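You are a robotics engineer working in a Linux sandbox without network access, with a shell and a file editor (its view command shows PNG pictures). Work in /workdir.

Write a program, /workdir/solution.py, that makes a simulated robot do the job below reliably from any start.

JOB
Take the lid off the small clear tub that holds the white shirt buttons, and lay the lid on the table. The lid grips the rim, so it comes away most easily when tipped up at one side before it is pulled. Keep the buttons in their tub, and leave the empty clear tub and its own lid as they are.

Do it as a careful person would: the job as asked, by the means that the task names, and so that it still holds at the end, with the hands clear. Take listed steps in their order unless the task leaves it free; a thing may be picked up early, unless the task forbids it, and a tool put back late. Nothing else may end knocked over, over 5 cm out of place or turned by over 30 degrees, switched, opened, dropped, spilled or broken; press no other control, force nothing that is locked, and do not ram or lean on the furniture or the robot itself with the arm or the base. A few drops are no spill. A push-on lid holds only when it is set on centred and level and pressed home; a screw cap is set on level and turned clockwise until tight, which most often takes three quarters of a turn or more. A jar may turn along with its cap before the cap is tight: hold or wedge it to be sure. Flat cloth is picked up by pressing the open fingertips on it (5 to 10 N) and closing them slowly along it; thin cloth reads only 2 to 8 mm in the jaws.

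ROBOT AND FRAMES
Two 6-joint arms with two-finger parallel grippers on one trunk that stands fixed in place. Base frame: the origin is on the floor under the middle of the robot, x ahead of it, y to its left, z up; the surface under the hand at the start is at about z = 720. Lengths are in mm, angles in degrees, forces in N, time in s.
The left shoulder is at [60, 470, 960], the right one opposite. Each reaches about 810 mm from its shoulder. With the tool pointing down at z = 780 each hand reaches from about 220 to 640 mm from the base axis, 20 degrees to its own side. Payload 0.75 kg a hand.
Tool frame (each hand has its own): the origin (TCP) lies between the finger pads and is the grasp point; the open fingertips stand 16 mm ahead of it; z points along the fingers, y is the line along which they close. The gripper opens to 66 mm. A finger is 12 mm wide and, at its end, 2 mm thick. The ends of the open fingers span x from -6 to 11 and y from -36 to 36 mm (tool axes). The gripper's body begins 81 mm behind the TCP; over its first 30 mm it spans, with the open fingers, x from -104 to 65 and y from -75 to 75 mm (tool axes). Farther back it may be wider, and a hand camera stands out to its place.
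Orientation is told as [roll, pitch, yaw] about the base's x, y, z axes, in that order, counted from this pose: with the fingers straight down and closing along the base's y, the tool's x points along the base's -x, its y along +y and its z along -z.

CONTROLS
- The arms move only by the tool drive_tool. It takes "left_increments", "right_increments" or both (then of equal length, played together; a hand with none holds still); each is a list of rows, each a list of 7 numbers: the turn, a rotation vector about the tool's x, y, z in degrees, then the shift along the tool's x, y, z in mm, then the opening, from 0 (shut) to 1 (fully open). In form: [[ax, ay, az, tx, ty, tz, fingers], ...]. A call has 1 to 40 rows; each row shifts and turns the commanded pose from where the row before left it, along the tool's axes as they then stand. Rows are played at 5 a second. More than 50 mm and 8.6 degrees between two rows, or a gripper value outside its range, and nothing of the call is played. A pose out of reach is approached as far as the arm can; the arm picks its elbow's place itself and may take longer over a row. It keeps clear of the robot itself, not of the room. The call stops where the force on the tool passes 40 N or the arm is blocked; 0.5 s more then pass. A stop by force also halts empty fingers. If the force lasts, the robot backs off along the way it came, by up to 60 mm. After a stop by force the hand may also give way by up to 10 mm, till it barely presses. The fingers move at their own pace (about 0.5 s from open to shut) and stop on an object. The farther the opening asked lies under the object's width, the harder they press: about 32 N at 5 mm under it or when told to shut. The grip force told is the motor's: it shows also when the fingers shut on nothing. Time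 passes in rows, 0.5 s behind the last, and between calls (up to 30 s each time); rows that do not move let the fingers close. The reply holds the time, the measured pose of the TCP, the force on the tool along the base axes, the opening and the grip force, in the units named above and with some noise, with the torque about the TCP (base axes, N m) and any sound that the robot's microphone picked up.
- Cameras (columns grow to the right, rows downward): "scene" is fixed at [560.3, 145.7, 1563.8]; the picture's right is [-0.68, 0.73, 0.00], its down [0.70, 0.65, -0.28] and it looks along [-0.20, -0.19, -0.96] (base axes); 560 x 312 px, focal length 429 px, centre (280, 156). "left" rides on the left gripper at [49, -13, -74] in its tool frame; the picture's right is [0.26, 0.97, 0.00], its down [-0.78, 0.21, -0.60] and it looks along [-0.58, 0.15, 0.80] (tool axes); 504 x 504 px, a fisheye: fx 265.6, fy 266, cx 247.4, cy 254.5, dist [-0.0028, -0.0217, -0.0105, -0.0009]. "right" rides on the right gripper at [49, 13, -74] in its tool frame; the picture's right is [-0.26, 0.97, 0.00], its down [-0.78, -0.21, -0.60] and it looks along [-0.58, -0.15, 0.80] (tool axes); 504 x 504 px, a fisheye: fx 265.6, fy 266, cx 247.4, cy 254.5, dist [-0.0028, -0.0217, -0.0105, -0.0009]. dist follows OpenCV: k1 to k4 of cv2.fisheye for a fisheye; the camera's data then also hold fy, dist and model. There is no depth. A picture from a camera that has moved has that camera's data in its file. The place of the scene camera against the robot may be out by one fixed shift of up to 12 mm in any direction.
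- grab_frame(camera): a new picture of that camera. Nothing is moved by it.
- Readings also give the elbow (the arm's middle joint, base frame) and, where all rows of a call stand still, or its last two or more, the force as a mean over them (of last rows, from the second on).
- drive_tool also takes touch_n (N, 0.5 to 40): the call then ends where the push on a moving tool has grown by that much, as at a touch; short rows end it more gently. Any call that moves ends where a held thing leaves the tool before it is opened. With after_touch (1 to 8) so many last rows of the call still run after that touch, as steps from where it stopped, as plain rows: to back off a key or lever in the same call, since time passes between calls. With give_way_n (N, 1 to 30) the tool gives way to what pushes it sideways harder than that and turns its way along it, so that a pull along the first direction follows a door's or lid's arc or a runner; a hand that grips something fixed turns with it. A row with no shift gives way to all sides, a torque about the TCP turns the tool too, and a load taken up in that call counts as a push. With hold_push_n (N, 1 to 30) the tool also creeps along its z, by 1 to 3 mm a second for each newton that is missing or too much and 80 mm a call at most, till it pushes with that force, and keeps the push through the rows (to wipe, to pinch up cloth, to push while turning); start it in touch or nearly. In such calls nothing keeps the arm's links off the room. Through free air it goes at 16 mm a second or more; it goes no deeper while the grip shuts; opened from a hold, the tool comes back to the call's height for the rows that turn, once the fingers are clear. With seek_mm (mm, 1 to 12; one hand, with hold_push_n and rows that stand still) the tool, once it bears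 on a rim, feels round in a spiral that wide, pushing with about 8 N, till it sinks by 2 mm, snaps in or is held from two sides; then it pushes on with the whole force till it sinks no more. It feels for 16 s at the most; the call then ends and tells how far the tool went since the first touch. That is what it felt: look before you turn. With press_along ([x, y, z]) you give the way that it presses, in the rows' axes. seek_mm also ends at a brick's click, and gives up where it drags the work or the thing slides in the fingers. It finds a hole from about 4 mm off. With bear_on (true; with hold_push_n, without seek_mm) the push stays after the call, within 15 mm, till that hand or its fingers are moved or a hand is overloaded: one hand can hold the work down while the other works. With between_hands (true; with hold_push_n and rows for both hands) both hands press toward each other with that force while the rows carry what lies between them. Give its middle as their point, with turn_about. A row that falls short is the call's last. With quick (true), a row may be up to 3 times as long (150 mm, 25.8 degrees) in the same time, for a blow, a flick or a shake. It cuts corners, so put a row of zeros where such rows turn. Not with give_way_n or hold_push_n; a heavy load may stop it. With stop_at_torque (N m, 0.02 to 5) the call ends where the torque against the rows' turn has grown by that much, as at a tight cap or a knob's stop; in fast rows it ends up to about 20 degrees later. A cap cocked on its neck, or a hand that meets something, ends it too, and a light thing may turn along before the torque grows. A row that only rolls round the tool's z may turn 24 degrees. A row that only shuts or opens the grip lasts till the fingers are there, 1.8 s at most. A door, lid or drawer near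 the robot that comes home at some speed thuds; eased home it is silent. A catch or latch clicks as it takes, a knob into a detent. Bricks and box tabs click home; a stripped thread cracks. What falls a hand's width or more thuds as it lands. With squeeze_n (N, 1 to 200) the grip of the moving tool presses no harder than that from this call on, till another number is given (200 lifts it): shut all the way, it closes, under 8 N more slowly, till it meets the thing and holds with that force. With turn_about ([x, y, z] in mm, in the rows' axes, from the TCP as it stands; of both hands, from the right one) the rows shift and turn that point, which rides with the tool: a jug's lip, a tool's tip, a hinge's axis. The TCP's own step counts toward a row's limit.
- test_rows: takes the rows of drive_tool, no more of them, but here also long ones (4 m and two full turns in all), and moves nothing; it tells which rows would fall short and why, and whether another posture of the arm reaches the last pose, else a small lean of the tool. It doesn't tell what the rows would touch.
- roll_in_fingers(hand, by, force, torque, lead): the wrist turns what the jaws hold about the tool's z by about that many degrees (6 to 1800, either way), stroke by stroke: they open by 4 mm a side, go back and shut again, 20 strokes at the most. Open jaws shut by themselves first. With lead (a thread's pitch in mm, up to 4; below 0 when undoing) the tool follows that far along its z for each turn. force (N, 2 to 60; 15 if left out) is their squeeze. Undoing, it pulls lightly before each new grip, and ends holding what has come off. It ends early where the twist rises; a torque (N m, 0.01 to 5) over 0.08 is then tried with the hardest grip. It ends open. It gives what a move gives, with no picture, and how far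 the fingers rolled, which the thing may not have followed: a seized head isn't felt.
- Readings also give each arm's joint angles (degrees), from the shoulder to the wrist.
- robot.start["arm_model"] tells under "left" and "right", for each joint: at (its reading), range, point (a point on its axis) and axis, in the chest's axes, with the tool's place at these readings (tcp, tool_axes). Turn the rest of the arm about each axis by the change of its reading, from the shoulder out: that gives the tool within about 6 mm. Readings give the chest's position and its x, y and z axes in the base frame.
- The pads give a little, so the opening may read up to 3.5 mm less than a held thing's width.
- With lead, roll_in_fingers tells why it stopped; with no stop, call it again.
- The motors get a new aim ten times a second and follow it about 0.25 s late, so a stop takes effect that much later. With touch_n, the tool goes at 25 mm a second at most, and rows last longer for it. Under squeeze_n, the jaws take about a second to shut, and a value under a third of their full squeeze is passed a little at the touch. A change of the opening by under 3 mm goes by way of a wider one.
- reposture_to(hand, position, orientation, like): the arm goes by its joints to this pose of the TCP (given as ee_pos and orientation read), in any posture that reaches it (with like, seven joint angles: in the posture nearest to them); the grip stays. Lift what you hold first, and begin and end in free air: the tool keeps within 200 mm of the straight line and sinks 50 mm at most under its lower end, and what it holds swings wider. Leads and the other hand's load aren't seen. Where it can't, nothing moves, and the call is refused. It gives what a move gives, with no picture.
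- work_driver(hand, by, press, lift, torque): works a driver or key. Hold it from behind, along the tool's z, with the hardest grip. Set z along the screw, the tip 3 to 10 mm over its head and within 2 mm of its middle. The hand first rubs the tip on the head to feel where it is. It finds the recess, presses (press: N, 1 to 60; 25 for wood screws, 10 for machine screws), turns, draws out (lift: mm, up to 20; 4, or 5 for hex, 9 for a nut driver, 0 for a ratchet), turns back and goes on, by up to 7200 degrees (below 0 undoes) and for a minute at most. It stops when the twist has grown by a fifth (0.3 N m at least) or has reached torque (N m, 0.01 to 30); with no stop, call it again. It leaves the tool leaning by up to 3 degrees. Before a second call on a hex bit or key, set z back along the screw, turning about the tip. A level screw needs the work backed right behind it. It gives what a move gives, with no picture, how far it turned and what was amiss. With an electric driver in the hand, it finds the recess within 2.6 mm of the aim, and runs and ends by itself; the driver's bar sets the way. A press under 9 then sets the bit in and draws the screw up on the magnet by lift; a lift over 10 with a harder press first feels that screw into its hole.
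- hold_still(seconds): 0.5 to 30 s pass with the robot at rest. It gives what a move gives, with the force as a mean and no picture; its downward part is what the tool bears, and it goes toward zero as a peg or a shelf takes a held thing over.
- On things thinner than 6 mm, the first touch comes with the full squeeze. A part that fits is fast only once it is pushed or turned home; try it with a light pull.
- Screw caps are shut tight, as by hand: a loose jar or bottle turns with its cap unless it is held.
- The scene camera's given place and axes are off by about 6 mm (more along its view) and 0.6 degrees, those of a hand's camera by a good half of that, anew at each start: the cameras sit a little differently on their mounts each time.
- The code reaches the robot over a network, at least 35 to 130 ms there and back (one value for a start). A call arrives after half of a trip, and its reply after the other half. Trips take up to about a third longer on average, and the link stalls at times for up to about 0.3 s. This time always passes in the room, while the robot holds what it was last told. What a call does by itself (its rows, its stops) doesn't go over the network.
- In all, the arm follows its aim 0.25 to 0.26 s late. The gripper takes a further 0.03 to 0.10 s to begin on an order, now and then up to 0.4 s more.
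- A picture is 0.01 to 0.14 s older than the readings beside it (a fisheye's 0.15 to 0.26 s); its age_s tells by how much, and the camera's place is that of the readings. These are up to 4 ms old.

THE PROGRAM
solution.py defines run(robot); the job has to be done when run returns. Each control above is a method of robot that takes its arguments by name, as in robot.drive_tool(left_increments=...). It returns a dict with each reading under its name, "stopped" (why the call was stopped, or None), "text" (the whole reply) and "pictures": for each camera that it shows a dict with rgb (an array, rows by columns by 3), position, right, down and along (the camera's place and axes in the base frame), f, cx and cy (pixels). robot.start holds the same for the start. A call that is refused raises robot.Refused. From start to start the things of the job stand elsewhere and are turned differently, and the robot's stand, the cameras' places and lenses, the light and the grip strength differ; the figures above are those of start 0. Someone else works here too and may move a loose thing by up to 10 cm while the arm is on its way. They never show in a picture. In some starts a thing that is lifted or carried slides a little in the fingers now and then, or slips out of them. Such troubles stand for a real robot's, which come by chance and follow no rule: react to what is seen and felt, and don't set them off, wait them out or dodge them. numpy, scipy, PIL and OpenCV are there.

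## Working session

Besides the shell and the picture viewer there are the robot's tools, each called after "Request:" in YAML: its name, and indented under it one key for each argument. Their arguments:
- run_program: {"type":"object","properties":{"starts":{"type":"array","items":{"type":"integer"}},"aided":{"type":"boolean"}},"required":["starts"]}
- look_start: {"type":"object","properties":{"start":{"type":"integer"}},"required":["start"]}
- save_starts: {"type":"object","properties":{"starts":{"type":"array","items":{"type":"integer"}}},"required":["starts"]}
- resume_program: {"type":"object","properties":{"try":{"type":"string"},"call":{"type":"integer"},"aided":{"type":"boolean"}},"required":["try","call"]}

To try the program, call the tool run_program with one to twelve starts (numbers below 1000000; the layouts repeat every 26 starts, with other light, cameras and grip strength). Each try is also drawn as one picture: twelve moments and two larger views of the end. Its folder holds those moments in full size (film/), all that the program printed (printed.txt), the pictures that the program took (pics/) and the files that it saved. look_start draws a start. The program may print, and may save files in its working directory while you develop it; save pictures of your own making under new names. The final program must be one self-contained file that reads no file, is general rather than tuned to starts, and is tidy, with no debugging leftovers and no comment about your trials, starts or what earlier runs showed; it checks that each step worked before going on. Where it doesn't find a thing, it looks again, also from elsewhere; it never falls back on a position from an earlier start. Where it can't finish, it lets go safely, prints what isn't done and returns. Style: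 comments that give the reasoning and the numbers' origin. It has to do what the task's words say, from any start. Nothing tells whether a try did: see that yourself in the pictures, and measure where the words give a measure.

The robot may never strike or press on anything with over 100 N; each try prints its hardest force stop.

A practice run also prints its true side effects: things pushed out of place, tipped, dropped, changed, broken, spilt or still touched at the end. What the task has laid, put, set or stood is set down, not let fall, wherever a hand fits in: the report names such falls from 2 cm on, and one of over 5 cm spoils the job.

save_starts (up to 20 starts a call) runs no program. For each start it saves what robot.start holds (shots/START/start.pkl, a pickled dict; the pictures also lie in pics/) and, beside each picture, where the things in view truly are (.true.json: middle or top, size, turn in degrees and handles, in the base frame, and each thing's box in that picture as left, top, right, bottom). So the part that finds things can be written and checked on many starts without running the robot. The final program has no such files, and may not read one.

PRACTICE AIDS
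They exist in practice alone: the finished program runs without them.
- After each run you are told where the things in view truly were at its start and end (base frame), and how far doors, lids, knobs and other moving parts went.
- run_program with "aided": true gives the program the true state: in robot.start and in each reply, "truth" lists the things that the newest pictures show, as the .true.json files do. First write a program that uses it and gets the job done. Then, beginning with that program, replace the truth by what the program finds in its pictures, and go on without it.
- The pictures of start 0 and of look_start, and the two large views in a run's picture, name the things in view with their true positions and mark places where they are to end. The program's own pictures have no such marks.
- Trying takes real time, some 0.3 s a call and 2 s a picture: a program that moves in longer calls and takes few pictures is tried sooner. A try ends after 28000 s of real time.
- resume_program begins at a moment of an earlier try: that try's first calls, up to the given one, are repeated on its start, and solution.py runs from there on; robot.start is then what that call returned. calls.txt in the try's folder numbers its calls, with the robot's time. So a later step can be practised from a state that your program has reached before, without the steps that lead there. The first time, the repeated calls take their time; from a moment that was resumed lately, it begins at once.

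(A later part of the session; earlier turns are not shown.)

View /workdir/pics/a.png

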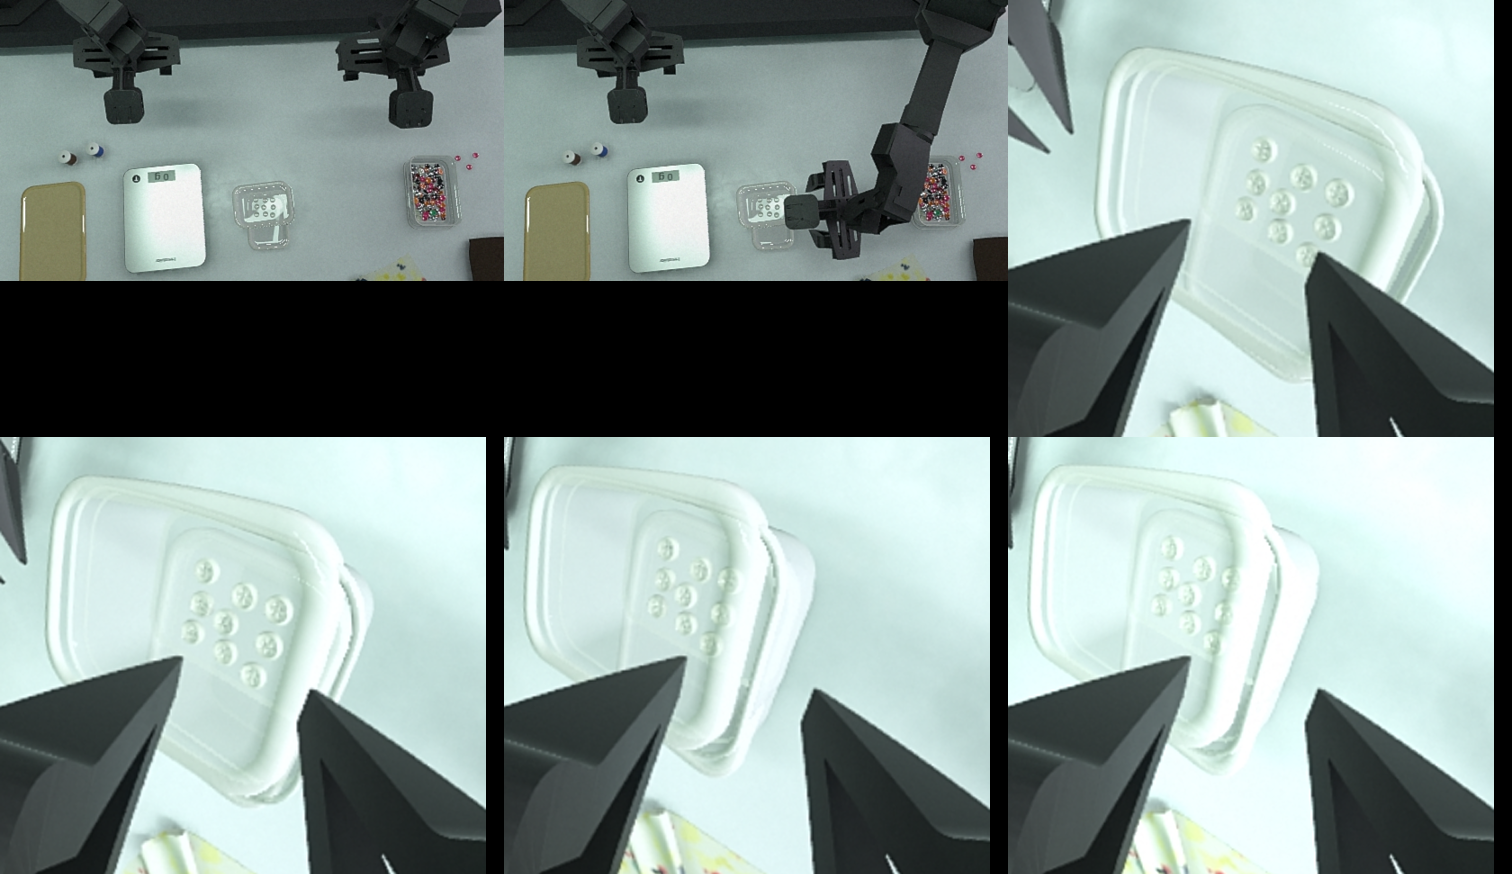

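```bash
cd /workdir && cat mk.sh && wc -l src/*.py && cat src/d_job.py
```

```text
#!/bin/bash
cd /workdir/src
if [ "$1" = final ]; then cat a_geometry.py b_vision.py c_arm.py d_job.py | grep -v '# dbg$' > ../solution.py
else cat a_geometry.py b_vision.py c_arm.py dbg.py d_job.py $1 > ../solution.py; fi
python3 -m py_compile ../solution.py
  192 src/a_geometry.py
  272 src/b_vision.py
  215 src/c_arm.py
  374 src/d_job.py
   55 src/dbg.py
 1108 total
# ----------------------------------------------------------------------------------------- the job

ATTEMPTS = 6
# Joint angles that choose the wrist's posture: in these, all of the work lies within the joints' ranges.
LEFT_POSTURE = [25, 55, 0, 61, 40, 55, -86]
RIGHT_POSTURE = [48, 54, 0, 84, 6, -30, -94]
# Clamping force of the first and later pries. Friction on the wall must outlast the lid's grip, which
# takes about 10 N, and the wall bears about 18 N.
CLAMP_FORCES = (11, 12, 13)
PROP_GAP = 34  # the left fingertips span the flat part of the end wall, so the tub cannot swivel
PRY_GAP = 8  # both right fingertips fit under the skirt
STOP_GAP = 12  # the right fingertips cover the heights at which the lid's edge may arrive
HOOK_GAP = 30  # the upper finger passes well over the lid while the lower one is under it
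LAY_DIP = 30  # keeps the gripper's body, 75 mm to either side, off the table
# Places for the lid, from the button tub: toward the robot, where the left hand reaches the table
# easily. The nearest leaves 50 mm between lid and tub.
SPOTS = [(x, y) for y in (10, 50, 90) for x in (-140, -170, -200)]


def wall_inset(z):
    """How far the wall, which leans out by 10 degrees, lies inside the lid's edge at height z."""
    return 10.3 - z * np.tan(np.radians(10))


def hook(y, z, gap=HOOK_GAP, dip=12):
    """The left hand with one finger above the other, the lower tip y outside the lid's edge and z above
    the tub's foot. The wrist is swung 7 degrees toward the robot to keep the shoulder off its limit."""
    return tool_pose([0, y, z], -90, dip, -90, TIP + [0, gap / 2, 0]) @ turn([0, -7, 0], TIP)


class Job:
    def __init__(self, robot):
        self.robot = robot
        self.state = dict(robot.start, lid_loose=False)  # the newest readings
        DBG["state"] = self.state  # dbg
        self.left, self.right = (Arm(robot, hand, self.state) for hand in ("left", "right"))
        self.place = None  # the button tub as the overview shows it
        self.quarter, self.length = 0, 2 * LID[1]  # which sides the hands work on, and how far apart
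        self.pries = 0
        self.spots = list(SPOTS)
        self.lifted = False  # whether the lid has left the tub

    def worked(self, step, *args):
        try:
            step(*args)
            return True
        except (Trouble, self.robot.Refused) as trouble:
            print(f"Setback: {trouble}")
            return False

    def edge(self, arm):
        """The frame under the lid's edge on this arm's side, at the tub's foot, with y to the left."""
        side = 1 if arm is self.left else -1
        return arm.stack.tub @ turn([0, 0, 90 * self.quarter]) @ shift(0, side * self.length / 2, 0)

    def inward(self, arm):
        return unit((arm.stack.tub - self.edge(arm))[:3, 3] * [1, 1, 0])

    def holding(self):
        """Shut jaws read about 2 mm on the lid's panel, 7 mm on its skirt, and 0 on nothing."""
        return self.left.gap == 0 and 0.8 < self.left.read("opening") < 10

    # ---- finding the tubs

    def scene(self):
        reply = self.robot.grab_frame(camera="scene")
        listen(reply, self.state)
        return View(reply["pictures"]["scene"])

    def overviews(self):
        """Views of the table: as it is, with the arms out of the way, and from the hands."""
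        yield self.scene()
        for arm, y in ((self.left, 350), (self.right, -350)):
            arm.go_home()
            arm.jump(frame(TOOL_DOWN, [330, y, TABLE_Z + 260]), arm.rest)
        yield self.scene()
        for arm, y in ((self.left, 250), (self.left, 50), (self.right, -200)):
            arm.jump(frame(TOOL_DOWN, [400, y, TABLE_Z + 260]), arm.rest)
            yield arm.look()

    def see(self, arm, whole, tub, guesses=None, least=FAIR_MATCH):
        """Fit the stack in this hand's camera, and return the guess that led to the best fit. Unless
        the match is sure, look again and search twice as widely."""
        lid = loose(2, 1.5) * self.state["lid_loose"]
        fits = []
        for wider, enough in ((1, SURE_MATCH), (2, least)):
            view = arm.look()
            fits += [(*fit_stack(view, guess, wider * whole, wider * tub, wider * lid), guess)
                     for guess in guesses or [arm.stack]]
            match, stack, guess = max(fits, key=lambda fit: fit[0])
            if match > enough:
                arm.stack = stack
                return guess
        raise Trouble(f"the {arm.hand} camera does not show the tubs where they should be")

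    def look_over(self, place, guesses):
        """From straight above, either outline of the stack could be the upper one: the left camera
        decides from 55 degrees. Its spread covers the errors of both cameras and of the readings."""
        self.left.jump(shift(*place[:3, 3]) @ tool_pose([0, 120, 100], -90, 55), LEFT_POSTURE)
        self.place = self.see(self.left, loose(14, 3), sliding(5, 3), guesses, least=SURE_MATCH).tub

    def locate(self):
        for view in self.overviews():
            tubs = find_lids(view, TABLE_Z + TUB_HEIGHT)
            guesses = [Stack(lower, tub, tub) for tub in tubs for lower in find_lower(view, tub)]
            if any(self.worked(self.look_over, tub, guesses) for tub in tubs):
                return
        raise Trouble("the button tub is not to be seen")

    def find(self):
        """Bring both hands to within 60 mm of the tub. The spreads shrink with the way since the last
        look, over which the readings' error can have changed."""
        left, right = self.left, self.right
        self.locate()
        self.quarter = int(np.round((-10 - yaw_of(self.place)) / 90))  # the sides facing left and right
        self.length = 2 * LID[1 - self.quarter % 2]
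        left.glide(self.edge(left) @ tool_pose([0, 35, 30], -90, 30))
        self.see(left, loose(6, 2), sliding(2, 1.5))
        right.stack = left.stack.moved(self.place @ inv(left.stack.tub))
        right.jump(self.edge(right) @ tool_pose([-100, -57, 125], 45, 20, -90), RIGHT_POSTURE)
        self.see(right, loose(14, 3), sliding(1, 1))
        right.glide(self.edge(right) @ tool_pose([-45, -35, 55], 50, 20, -60))
        self.see(right, loose(6, 2), sliding(1, 1))

    # ---- loosening the lid

    def prop(self, clear):
        """The left fingertips side by side, `clear` off the wall, half way up to the skirt."""
        tip = [0, clear - wall_inset(16), 16]
        return self.edge(self.left) @ tool_pose(tip, -90, 30, 0, [-1.35, 0, 16])

    def lever(self, clear, z):
        """The right hand with its lower fingertip `clear` off the wall. It comes in at a slant, as its
        reach demands, and is rolled so that its jaws open upward along the leaning wall."""
        tip = [-3 - 0.3 * clear, wall_inset(z) - clear, z]
        return self.edge(self.right) @ tool_pose(tip, 54, 13, -50, [-1.35, PRY_GAP / 2 + 1, 16])

    def approach(self):
        left, right = self.left, self.right
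        left.glide(self.prop(14), mm=8)
        self.see(left, loose(4, 1.5), sliding(0.7, 0.7))
        left.grip(PROP_GAP)
        right.glide(self.lever(30, 22), mm=10)
        self.see(right, loose(4, 1.5), sliding(0.7, 0.7))
        right.grip(PRY_GAP)
        right.settle(self.lever(10, 17), mm=5)
        self.see(right, loose(2, 0.7), sliding(0.7, 0.7))
        # Each hand stops short by the fit's error, lest it push the tub away before the other is there.
        for arm, pose in ((left, self.prop(2.5)), (right, self.lever(2.5, 17))):
            arm.glide(shift(0, 0, 9) @ arm.pose, mm=1.2)  # learns the lag of a slow lift, to lift level
            arm.glide(shift(*-6 * self.inward(arm)) @ pose, mm=3)
            arm.settle(pose, mm=3)
            arm.rest_there()
        dbg_rep(self, "touch")  # dbg

    def pry(self):
        left, right = self.left, self.right
        inward = {arm: self.inward(arm) for arm in (left, right)}
        heights = {arm: arm.pose[2, 3] for arm in inward}
        # Soft arms sink as they press, so the tub is lifted as the clamp tightens and never bears on
        # the lower lid. It also goes 4 mm toward that lid's middle, and 4 mm to the left, which the
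        # hook will push it back by.
        aside = 2 * unit((left.stack.lower - left.stack.tub)[:2, 3]) - 2 * inward[left][:2]
        for lift, force in ((4, 5), (11, 8)):
            goals = {arm: shift(*aside, max(1, heights[arm] + lift - arm.pose[2, 3])) @ arm.pose
                     for arm in inward}
            drive({arm: arm.plan(arm.line(goals[arm], mm=1.2), force * inward[arm]) for arm in inward})
            dbg_rep(self, f"{force}N")  # dbg
        force = CLAMP_FORCES[min(self.pries, len(CLAMP_FORCES) - 1)]
        drive({arm: arm.stand(force * inward[arm]) for arm in inward})
        dbg_rep(self, "full", left)  # dbg
        self.pries += 1
        # Open in small steps so as not to flick the lid off, and after the pop on to 24 mm, so that the
        # skirt is past the rim and does not snap back. At 36 mm the finger is above the lid anyway.
        for gap in range(PRY_GAP + 4, 37, 4):
            right.grip(gap)
            print("gap", gap, right.read("opening"))  # dbg
            if self.state["lid_loose"]:
                right.grip(max(gap, 24))
                break
        dbg_rep(self, "pried")  # dbg
        # As the hands part at 5 mm/s, the tapered tub slides down between them onto the lower lid.
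        drive({arm: arm.stand(np.zeros(3)) for arm in inward})
        right.glide(shift(*-20 * inward[right]) @ right.pose, mm=1, learn=False)
        left.glide(shift(*-30 * inward[left]) @ left.pose, mm=4, learn=False)
        dbg_rep(self, "off")  # dbg
        if not self.state["lid_loose"]:
            raise Trouble("the lid did not come loose")

    # ---- lifting the lid off

    def watch(self, least=FAIR_MATCH):
        """Look at the stack anew with the right hand, from above the level of the lid."""
        self.right.glide(self.edge(self.right) @ tool_pose([-50, -35, 65], 50, 22, -90))
        self.right.grip(FULL_OPENING)
        self.see(self.right, loose(6, 2), sliding(5, 3), least=least)

    def backstop(self, clear):
        """The right fingertips at the height of the lid, `clear` off its edge."""
        return self.edge(self.right) @ tool_pose([3, -clear, 36], 54, 13, -50)

    def block(self):
        """A finger that slides under the loose lid drags it along, so the right hand stands in its way.
        14 mm off, it lets the far skirt get past the rim but leaves the tub itself alone."""
        right = self.right
        self.watch()
        right.glide(self.backstop(25), mm=10)
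        self.see(right, loose(4, 1.5), sliding(1.5, 1))
        right.grip(STOP_GAP)
        right.glide(self.backstop(14), mm=3)
        right.glide(self.backstop(1.5), mm=2)  # puts back a lid that has slid away from the hook's side
        dbg_rep(self, "nudged", right)  # dbg
        right.settle(self.backstop(14), mm=3)
        right.rest_there()
        dbg_rep(self, "blocked")  # dbg

    def take(self):
        left, right = self.left, self.right
        left.stack = right.stack.moved(left.stack.lower @ inv(right.stack.lower))
        left.glide(self.edge(left) @ hook(40, 55, dip=25))
        left.grip(HOOK_GAP)
        self.see(left, loose(12, 3), sliding(2.5, 2))  # rolling the wrist changes the readings' error
        left.settle(self.edge(left) @ hook(18, 27), mm=6)
        self.see(left, loose(4, 1.5), sliding(1.5, 1))
        # Meet the wall 8 mm under the skirt. Aiming 2 mm into it covers the fit's error; the tub gives way.
        edge = self.edge(left)
        left.settle(edge @ hook(0, 28), mm=3)
        left.glide(edge @ hook(-7, 28), mm=2, learn=False)
        dbg_rep(self, "under")  # dbg
        if not self.state["lid_loose"]:
            raise Trouble("the lid has snapped back on")
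        # Rise straight up. The light tub may cling to the fingertip up to about 50 mm, and the lid's
        # overhang stays on it up to about 70 mm, so between these the lid alone is hooked.
        left.glide(edge @ hook(-7, 57), mm=2, learn=False)
        dbg_rep(self, "hooked", left)  # dbg
        # Slide in. Were the tub still ahead of the finger, it would hold the hands over 10 mm apart.
        stop, goal = right.pose, edge @ hook(-30, 65, dip=9)
        left.glide(goal, mm=3, learn=False)
        dbg_rep(self, "half")  # dbg
        print("jam", ((goal - left.pose + right.pose - stop)[:3, 3] @ self.inward(left)).round(1))  # dbg
        if (goal - left.pose + right.pose - stop)[:3, 3] @ self.inward(left) > 5:
            self.unhook()
            raise Trouble("the tub came along with the lid")
        # Go on till the pads are on the panel, and bring the upper finger down while the lower stays.
        left.glide(edge @ hook(-42, 69, dip=8), mm=3)
        dbg_rep(self, "tipped")  # dbg
        gaps = (26, 22, 18, 14, 11)
        left.follow([edge @ hook(-42, 69, gap, dip=8) for gap in gaps], gaps=gaps)
        dbg_rep(self, "narrow", left)  # dbg
        right.glide(shift(0, 0, 10) @ self.backstop(30), mm=5)  # the pinch swings the lid's far end up
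        left.grip(0, rows=2, squeeze_n=12)  # ample for a lid of a few grams
        dbg_rep(self, "pinched")  # dbg
        if not self.holding() or left.read("opening") > 5:
            self.unhook()
            raise Trouble("the jaws did not shut on the lid's panel")
        self.lifted = True
        self.hold_up()
        dbg_rep(self, "lifted")  # dbg

    def hold_up(self):
        """Hold the lid over the tub, its far end some 40 mm above the rim."""
        pose = self.edge(self.left) @ hook(-42, 95, gap=6, dip=8)
        self.left.glide(shift(0, 0, (pose - self.left.pose)[2, 3]) @ self.left.pose, mm=6)
        self.left.glide(pose)

    def unhook(self):
        """Let the lid down onto the tub. The finger leaves 10 mm above the rim, and steeply, so that the
        lid slides off it instead of being dragged along with the tub."""
        left = self.left
        left.grip(HOOK_GAP, squeeze_n=200)
        for y, z in ((-22, 56), (-4, 50), (20, 50)):
            left.glide(self.edge(left) @ hook(y, z, dip=58), mm=3, degrees=3, learn=False)
            dbg_rep(self, "unh", left)  # dbg
        dbg_rep(self, "unhooked", left)  # dbg

    def put_back(self):
        self.hold_up()
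        self.left.glide(self.edge(self.left) @ hook(-42, 78, gap=6, dip=8), mm=4)
        self.unhook()

    # ---- laying it down

    def free_spot(self):
        """The shift from the tub's foot to a bare patch of the table that has not been tried yet."""
        view = self.scene()
        for spot in self.spots:
            if bare_table(view, self.place[:2, 3] + spot + [0, 10]):  # the lid follows the finger a little
                self.spots.remove(spot)
                return shift(*spot, -TUB_HEIGHT)
        raise Trouble("no free table is to be seen beside the tub")

    def lay(self):
        left = self.left
        offset = self.free_spot()
        spot = offset @ self.edge(left)
        # Carry it over, tilt it, and sink till its far edge is about to touch: 75 mm of the lid stand
        # out of the jaws, so that edge hangs 45 to 50 mm lower.
        left.glide(spot @ hook(-44, 140, gap=6))
        left.glide(spot @ hook(-44, 85, 6, LAY_DIP), mm=10)
        left.glide(spot @ hook(-44, 58, 6, LAY_DIP), mm=4)
        dbg_rep(self, "far edge down")  # dbg
        if not self.holding():
            raise Trouble("the lid has slipped out of the jaws")
        # Open while sinking on an arc about the far edge: the lid rides down on the lower finger.
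        heights, gaps = np.linspace(58, 9, 18), np.linspace(8, 50, 18)
        ys = np.sqrt((self.length - 24) ** 2 - heights ** 2) - self.length
        left.follow([spot @ hook(*step, LAY_DIP) for step in zip(ys, heights, gaps)], gaps=gaps, learn=False)
        dbg_rep(self, "lowered")  # dbg
        # Draw the finger out ever more steeply, so that the near edge slides off it and is not dragged.
        left.glide(spot @ hook(25, 9, 50, dip=58), mm=3, degrees=3, learn=False)
        dbg_rep(self, "out")  # dbg
        left.glide(spot @ hook(35, 70, 50, dip=58))
        left.grip(FULL_OPENING, squeeze_n=200)
        dbg_rep(self, "laid")  # dbg
        lid = offset @ shift(0, 15, -LID_LOW) @ left.stack.tub
        if not shows_lid(left.look(), lid, loose(3, 1.5) + sliding(9, 4.5)):
            raise Trouble("the lid is not to be seen where it was laid")

    def check_lid_at(self, lid):
        self.left.jump(shift(*lid[:2, 3], TABLE_Z) @ tool_pose([0, 60, 150], -90, 70), LEFT_POSTURE)
        if not shows_lid(self.left.look(), lid, loose(14, 3)):
            raise Trouble("the left camera shows no lid on the table there")

    def find_laid_lid(self):
        """Look for a lid lying flat on the table, clear of the tub, and confirm it from close by."""
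        lids = [lid for lid in find_lids(self.scene(), TABLE_Z - LID_LOW)
                if norm((lid - self.place)[:2, 3]) > LID[0]]
        if not any(self.worked(self.check_lid_at, lid) for lid in lids):
            raise Trouble("the lid is not to be seen on the table")

    def check_tub(self):
        self.right.stack = self.right.stack._replace(lid=None)
        self.watch(least=0.26)  # the lower tub by itself would match less

    # ---- the whole

    def remove_lid(self):
        """One attempt, which leaves out what earlier attempts have already achieved."""
        if self.holding():
            self.hold_up()
        else:
            self.find()
            if not self.state["lid_loose"]:
                self.approach()
                self.pry()
            self.block()
            self.take()
        self.lay()

    def retreat(self):
        """Take both hands away, each with a second try; return whether they got there."""
        return all([self.worked(arm.go_home) or self.worked(arm.go_home) for arm in (self.left, self.right)])


def run(robot):
    job = Job(robot)
    undone = []
    for _ in range(ATTEMPTS):
        if job.worked(job.remove_lid):
            if not job.worked(job.check_tub):
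                undone.append("the open tub could not be seen standing in its place")
            break
        if not job.holding():
            job.retreat()
            if job.lifted and job.worked(job.find_laid_lid):
                break
    else:
        if job.holding():
            job.worked(job.put_back)
        undone.append("the lid is not lying on the table" if job.lifted else "the lid is still on the tub")
    if not job.retreat():
        undone.append("a hand could not be taken away")
    job.scene()  # dbg
    print("Not done: " + "; ".join(undone) + "." if undone else "Done: the lid lies on the table.")
```

```bash
cd /workdir && cat src/a_geometry.py src/c_arm.py
```

```text
"""Take the lid off the tub of shirt buttons and lay it on the table.

The button tub stands on the lid of the empty tub, and both are wider than a gripper opens. Pressing
the upper tub down would unseat the lower lid, so the work is shared like this:

1. Find the stack in an overview, then fit its outline in each hand's own camera.
2. Clamp the tub between the fingertips of both hands and lift it just clear of the lower lid.
3. Open the right jaws: one finger keeps the wall, the other tips that end of the lid up till it pops.
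4. Set the tub back. The left hand hooks the loose lid, slides under it and pinches its panel.
5. Lay the lid on free table, look that it lies there and that the tub stands, and withdraw.

Lengths are in mm, angles in degrees and forces in N. Poses are 4 x 4 matrices in the base frame.
"""
import re
from collections import namedtuple

import cv2
import numpy as np
from numpy.linalg import inv, norm
from scipy.ndimage import gaussian_filter1d
from scipy.spatial.transform import Rotation as Rot

# ---------------------------------------------------------------------------------------- geometry

# Both tubs are of one make, measured in close-up pictures. Outlines are rounded rectangles, given
# as (half width, half length, corner radius). A tub's frame lies in the middle of its foot, with y
# along its length; a lid's frame is that of a tub that it would be closing.
LID = (43.0, 58.0, 20.4)
FOOT = (31.8, 46.8, 13.2)
SHOULDER = (37.4, 52.4, 14.8)
LID_LOW, LID_TOP = 34.9, 41.7  # heights of the skirt's lower edge and of the lid's top
SHOULDER_Z, RIM_Z = 32.0, 40.0
TUB_HEIGHT = 42.0  # with its lid
TABLE_Z = 720.0  # from the description of the robot

FULL_OPENING = 66.0
TOOL_DOWN = np.diag([-1.0, 1.0, -1.0])  # the tool's axes at orientation [0, 0, 0]
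# Corners of the open +y finger as the hand's camera sees it, and the middle of the fingers' ends,
# both in the tool frame.
FINGER_OUTLINE = np.array([[16.1, 48.7, -20], [9.0, 32.7, 16], [-1.35, 32.7, 16.2], [-20.2, 37.6, -40]])
TIP = np.array([3.8, 0.0, 16.0])


def unit(v):
    return v / np.maximum(norm(v, axis=-1, keepdims=True), 1e-9)


def frame(rot, at):
    T = np.eye(4)
    T[:3, :3], T[:3, 3] = rot, at
    return T


def shift(x, y, z):
    return frame(np.eye(3), (x, y, z))


def turn(rotvec, about=(0, 0, 0)):
    rot = Rot.from_rotvec(rotvec, degrees=True).as_matrix()
    return frame(rot, about - rot @ np.asarray(about, float))


def flat(x, y, yaw):
    return shift(x, y, 0) @ turn([0, 0, yaw])


def carry(T, points):
    return np.asarray(points, float) @ T[:3, :3].T + T[:3, 3]


def yaw_of(T):
    return np.degrees(np.arctan2(T[1, 0], T[0, 0]))


def angle_between(A, B):
    return np.degrees(Rot.from_matrix(A[:3, :3].T @ B[:3, :3]).magnitude())


def tool_pose(tip, heading, dip, roll=0.0, point=TIP):
    """The pose that puts `point` of the tool at `tip`. The fingers point along `heading` (from x)
    and `dip` below level; at roll 0 they close level."""
    h, d = np.radians([heading, dip])
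    z = np.array([np.cos(h) * np.cos(d), np.sin(h) * np.cos(d), -np.sin(d)])
    y = np.array([-np.sin(h), np.cos(h), 0.0])
    return frame(np.column_stack([np.cross(y, z), y, z]), tip) @ turn([0, 0, roll]) @ inv(shift(*point))


def between(A, B, t):
    """The pose a share t of the way from A to B, with the fingertips on a straight line."""
    rotvec = Rot.from_matrix(A[:3, :3].T @ B[:3, :3]).as_rotvec()
    tip = (1 - t) * carry(A, TIP) + t * carry(B, TIP)
    return frame(A[:3, :3] @ Rot.from_rotvec(t * rotvec).as_matrix(), tip) @ shift(*-TIP)


# ------------------------------------------------------------------------- how the tubs should look

class View:
    """A picture, its camera, and a mask of the pixels that may be used."""

    def __init__(self, picture):
        self.lens = picture
        self.rgb = np.ascontiguousarray(picture["rgb"], dtype=np.float32)
        axes = np.column_stack([picture["right"], picture["down"], picture["along"]])
        self.pose = frame(Rot.from_matrix(axes).as_matrix(), picture["position"])
        self.usable = np.ones(self.rgb.shape[:2], np.float32)
        if picture.get("model") == "fisheye":  # black outside a circle of about 265 px radius
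            rows, cols = np.indices(self.usable.shape)
            self.usable[np.hypot(cols - picture["cx"], rows - picture["cy"]) > 262] = 0

    def pixels(self, points):
        lens = self.lens
        q = carry(inv(self.pose), points)
        if lens.get("model") == "fisheye":
            r = np.hypot(q[..., 0], q[..., 1]) + 1e-9
            angle = np.arctan2(r, q[..., 2])
            scale = angle * (1 + sum(k * angle ** (2 * i + 2) for i, k in enumerate(lens["dist"]))) / r
        else:
            scale = 1 / q[..., 2]
        focal = [lens["f"], lens.get("fy", lens["f"])]
        return q[..., :2] * scale[..., None] * focal + [lens["cx"], lens["cy"]]


def sample(image, pixels):
    places = pixels.reshape(len(pixels), -1, 2).astype(np.float32)
    return cv2.remap(image, places, None, cv2.INTER_LINEAR).reshape(pixels.shape[:-1] + image.shape[2:])


def ring(shape, z, inset=0.0):
    """Points round a rounded rectangle, anticlockwise and about 10 mm apart."""
    a, b, r = shape
    centres = np.array([[1, 1], [-1, 1], [-1, -1], [1, -1], [1, 1]]) * [a - r, b - r]
    points = []
    for k in range(4):
        angles = np.radians(90 * k + np.linspace(0, 90, 5))
        arc = centres[k] + (r - inset) * np.c_[np.cos(angles), np.sin(angles)]
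        side = np.linspace(arc[-1], arc[-1] + centres[k + 1] - centres[k], 8 if k % 2 else 5)
        points += [*arc, *side[1:-1]]
    return np.c_[points, np.full(len(points), z)]


TOP_RING, LOW_RING = ring(LID, LID_TOP), ring(LID, LID_LOW)
FOOT_RING, SHOULDER_RING = ring(FOOT, 0.0), ring(SHOULDER, SHOULDER_Z)
RIM_RING = ring(LID, RIM_Z, inset=3.0)  # the lid overhangs the rim by 3 mm


def links(points):
    return np.stack([points, np.roll(points, -1, 0)], 1)


def facing(low, high, eye):
    """Which panels of the wall between two rings face the eye, and where the wall turns away."""
    low, high = links(low), links(high)
    normal = np.cross(low[:, 1] - low[:, 0], high.mean(1) - low.mean(1))
    near = ((eye - low.mean(1)) * normal).sum(1) > 0
    return near, near != np.roll(near, 1)


def lid_edges(eye):
    """Groups of (segments, weight). Silhouettes show best, and folds between two faces least."""
    near, sides = facing(LOW_RING, TOP_RING, eye)
    above, below = eye[2] > LID_TOP, eye[2] < LID_LOW
    top, low = links(TOP_RING), links(LOW_RING)
    return [(top[near], 0.4 if above else 1.0), (low[near], 0.6 if below else 1.0),
            (top[~near & above], 1.0), (low[~near & below], 0.6),
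            (np.stack([LOW_RING[sides], TOP_RING[sides]], 1), 1.5)]


def tub_edges(eye):
    near, sides = facing(FOOT_RING, SHOULDER_RING, eye)
    low, rise = FOOT_RING[sides], (SHOULDER_RING - FOOT_RING)[sides] / 3
    walls = [(np.stack([low + k * rise, low + (k + 1) * rise], 1), 1.2) for k in range(3)]
    return [(links(FOOT_RING)[near], 0.8), (links(RIM_RING), 1.0)] + walls


PARTS = {"lid": (lid_edges, np.vstack([TOP_RING, LOW_RING])),
         "tub": (tub_edges, np.vstack([FOOT_RING, SHOULDER_RING]))}


def visible_edges(view, things):
    """Segments, their weights and their owners' indices, for things given as (kind, pose) from the
    top down: the milky plastic of each hides the edges of those after it."""
    found, hulls = [], []
    for index, (kind, pose) in enumerate(things):
        edges, corners = PARTS[kind]
        for group, weight in edges(carry(inv(pose), view.pose[:3, 3])):
            for segment, middle in zip(group, view.pixels(carry(pose, group.mean(1)))):
                if all(cv2.pointPolygonTest(hull, tuple(middle), True) < -1 for hull in hulls):
                    found.append((segment, weight, index))
        hulls.append(cv2.convexHull(view.pixels(carry(pose, corners)).astype(np.float32)))
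    return map(np.array, zip(*found))


# ---------------------------------------------------------------------------------------- the arms

class Trouble(Exception):
    """A step did not work."""


class Arm:
    """One arm, steered so that its readings, not its commands, arrive where they are wanted.

    The joints are soft and have friction, so a command has to lead the wanted pose by a lag that
    depends on the way each joint turns, and by the wind-up that a wanted push takes."""

    # Command less reading of each joint while its angle falls (first row) and rises, measured in free
    # air. The second joint bears the arm's weight, hence its large lag. `follow` refines these.
    LAG = np.array([[-0.15, -2.8, 0, -0.9, -0.15, -0.35, -0.25], [0.13, -0.2, 0, 0.2, 0.4, 0.45, 0.3]])
    # N m per radian of the six moving joints, from the force readings against their deflection.
    STIFFNESS = np.array([155, 195, 210, 78, 45, 10.4])

    def __init__(self, robot, hand, state):
        self.robot, self.hand, self.state = robot, hand, state
        model, chest = state["arm_model"][hand], np.array(state["chest position"])
        self.zero, self.limits = np.array(model["at"]), np.array(model["range"])
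        self.points, self.axes = np.array(model["point"]) + chest, np.array(model["axis"])
        self.tool = frame(Rot.from_matrix(np.array(model["tool_axes"]).T).as_matrix(), model["tcp"] + chest)
        self.joints = np.flatnonzero(norm(self.axes, axis=1) > 0.5)  # one of the seven is a dummy
        self.rest = self.angles
        self.lag = self.LAG.copy()
        self.command, self.gap, self.force = self.pose, FULL_OPENING, np.zeros(3)
        self.aim = self.way = None  # joint angles at the end of the last plan, and how they last turned
        self.mount = None
        # The readings are off by up to 6 degrees, differently for each arm and posture. The camera
        # shares that error with the fingers, so each arm works from the stack as it last saw it itself.
        self.stack = None

    def read(self, name):
        return np.array(self.state[f"{self.hand}_{name}"], float)

    @property
    def pose(self):
        rot = Rot.from_euler("xyz", self.read("orientation"), degrees=True).as_matrix()
        return frame(rot @ TOOL_DOWN, self.read("ee_pos"))

    @property
    def angles(self):
        """The joint angles at which the arm's model agrees with the pose that is read."""
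        return self.solve(self.pose, self.read("joint angles"))[0]

    def forward(self, q):
        """The tool's pose, and its shift and turn per radian of each joint."""
        T, points, axes = np.eye(4), [], []
        for j in self.joints:
            points.append(carry(T, self.points[j]))
            axes.append(T[:3, :3] @ self.axes[j])
            T = T @ turn(self.axes[j] * (q[j] - self.zero[j]), self.points[j])
        T = T @ self.tool
        return T, np.cross(axes, T[:3, 3] - points), np.array(axes)

    def solve(self, pose, seed):
        """Joint angles near `seed` for a pose, and the miss that remains (a radian counts 200 mm)."""
        q = np.array(seed, float)
        for _ in range(60):
            T, shifts, turns = self.forward(q)
            miss = np.r_[(pose - T)[:3, 3], 200 * Rot.from_matrix(pose[:3, :3] @ T[:3, :3].T).as_rotvec()]
            if norm(miss) < 0.02:
                break
            jac = np.hstack([shifts, 200 * turns])
            step = np.degrees(np.linalg.solve(jac @ jac.T + 25 * np.eye(6), jac @ miss))
            q[self.joints] += step * min(1, 15 / np.abs(step).max())
            q = np.clip(q, *self.limits.T)
        return q, norm(miss)

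    def windup(self, q, force):
        """How far each joint's command must lead for the fingertips to push with this force."""
        T, shifts, turns = self.forward(q)
        torques = (shifts @ force + turns @ np.cross(T[:3, :3] @ TIP, force)) / 1000
        lead = np.zeros(7)
        lead[self.joints] = np.degrees(torques / self.STIFFNESS)
        return lead

    def lead(self, q, lag, force):
        return self.forward(q + lag + self.windup(q, force))[0]

    def plan(self, poses, force=None, gaps=None):
        """Steps (command, gap) that take the hand through the poses while its push goes over to `force`."""
        q = anchor = self.angles
        lag = self.solve(self.command, q)[0] - q - self.windup(q, self.force)
        forces = np.linspace(self.force, self.force if force is None else force, len(poses) + 1)
        gaps = [self.gap, *([self.gap] * len(poses) if gaps is None else gaps)]
        way, steps = np.zeros(7), []
        for k, pose in enumerate(poses):
            target, miss = self.solve(pose, q)
            if miss > 3:
                raise Trouble(f"the {self.hand} hand cannot reach where it is needed")
            moved = np.abs(target - anchor) > 0.04  # a joint that all but stands keeps its lag
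            before, way = way, np.where(moved, np.sign(target - anchor), way)
            anchor = np.where(moved, target, anchor)
            lag = np.select([way < 0, way > 0], self.lag, lag)
            if not steps or way[1] != before[1]:  # take up the slack before moving on
                steps.append((self.lead(q, lag, forces[k]), gaps[k]))
            q = target
            steps.append((self.lead(q, lag, forces[k + 1]), gaps[k + 1]))
        self.force, self.aim, self.way = forces[-1], q, way
        return steps

    def stand(self, force, rows=6):
        """Steps that change the push on the spot. Each joint is left in the middle of its friction,
        for at either end of it the arm creeps on."""
        q, forces = self.angles, np.linspace(self.force, force, rows + 1)
        self.force = forces[-1]
        return [(self.lead(q, self.lag.mean(0), push), self.gap) for push in forces]

    def rest_there(self):
        drive({self: self.stand(self.force, rows=1)})

    def grip(self, gap, rows=1, **options):
        drive({self: [(self.command, gap)] * rows}, **options)

    def follow(self, poses, learn=True, force=None, gaps=None):
        """Move through the poses. In free air (`learn`), what the joints miss corrects their lag."""
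        drive({self: self.plan(poses, force, gaps)})
        if learn:
            self.lag += 0.8 * np.clip(self.aim - self.angles, -0.6, 0.6) * [self.way < 0, self.way > 0]

    def line(self, pose, mm, degrees=5):
        """Poses from here to `pose`, at most so far apart. Each takes one row of 0.2 s."""
        start = self.pose
        way = norm(carry(pose, TIP) - carry(start, TIP))
        count = int(max(way / mm, angle_between(start, pose) / degrees)) + 1
        return [between(start, pose, (k + 1) / count) for k in range(count)]

    def glide(self, pose, mm=20, degrees=5, **options):
        self.follow(self.line(pose, mm, degrees), **options)

    def settle(self, pose, mm):
        """Glide, and once more if the miss is over a quarter of the lid's 3 mm overhang."""
        self.glide(pose, mm)
        if norm(carry(self.pose, TIP) - carry(pose, TIP)) > 0.8:
            self.glide(pose, mm)

    def rows_to(self, command, gap, count):
        start, rows = self.command, []
        for k in range(count):
            pose = between(start, command, (k + 1) / count)
            step = inv(self.command) @ pose
            rotvec = Rot.from_matrix(step[:3, :3]).as_rotvec(degrees=True)
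            rows.append(np.r_[rotvec, step[:3, 3], gap / FULL_OPENING].tolist())
            self.command, self.gap = pose, gap
        return rows

    def jump(self, pose, posture):
        """Go by the joints to a pose in free air, in the posture nearest to the given one."""
        orientation = Rot.from_matrix(pose[:3, :3] @ TOOL_DOWN).as_euler("xyz", degrees=True)
        reply = self.robot.reposture_to(hand=self.hand, position=pose[:3, 3].tolist(),
                                        orientation=orientation.tolist(),
                                        like=self.solve(pose, posture)[0].tolist())
        self.command = pose
        take_in(reply, [self])

    def go_home(self):
        """Back away level, rise to where a move by the joints is safe, and go to where the arm began."""
        home = self.forward(self.rest)[0]
        rise = home[2, 3] - 30 - self.pose[2, 3]
        if rise > 0:
            self.glide(shift(*-50 * self.pose[:2, 2], 0) @ self.pose, mm=5, force=np.zeros(3), learn=False)
            self.glide(shift(0, 0, rise) @ self.pose, learn=False)
        self.jump(home, self.rest)
        self.grip(FULL_OPENING, squeeze_n=200)

    def look(self):
        """A view from the hand's camera, put right against the fingers, and with these masked."""
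        reply = self.robot.grab_frame(camera=self.hand)
        self.state["truth"] = reply.get("truth")  # dbg
        listen(reply, self.state)
        view, tool, opening = View(reply["pictures"][self.hand]), self.pose, float(self.read("opening"))
        if self.mount is None:
            self.mount = fit_mount(view, tool, opening)
            print("mount", self.mount)  # dbg
        view.pose = shift(*tool[:3, :3] @ self.mount) @ view.pose
        mask_fingers(view, tool, opening)
        return view


def listen(reply, state):
    """The lid pops as it lets go of the rim and snaps if it takes hold again. Loose, it sits only
    1.5 mm higher, which is too little to see for sure."""
    for line in reply["text"].splitlines():
        for sound in re.findall("pop|snap", line) if "heard" in line else []:
            state["lid_loose"] = sound == "pop"
    dbg_text(reply)  # dbg


def take_in(reply, arms):
    """Note the readings after a move of these arms, and raise Trouble if it was cut short."""
    arms[0].state.update(reply)
    listen(reply, arms[0].state)
    if reply["stopped"]:
        for arm in arms:
            arm.command, arm.force = arm.pose, np.zeros(3)
        raise Trouble(reply["stopped"])


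def drive(plans, **options):
    """Play {arm: steps} together, within a row's 50 mm and 8.6 degrees and a call's 40 rows."""
    arms, rows = list(plans), {arm: [] for arm in plans}
    for k in range(max(map(len, plans.values()))):
        steps = {arm: plan[min(k, len(plan) - 1)] for arm, plan in plans.items()}
        size = max(max(norm((command - arm.command)[:3, 3]) / 45, angle_between(command, arm.command) / 8)
                   for arm, (command, _) in steps.items())
        for arm, step in steps.items():
            rows[arm] += arm.rows_to(*step, count=int(size) + 1)
    for first in range(0, len(rows[arms[0]]), 40):
        call = {f"{arm.hand}_increments": rows[arm][first:first + 40] for arm in arms}
        take_in(arms[0].robot.drive_tool(**call, **options), arms)
```

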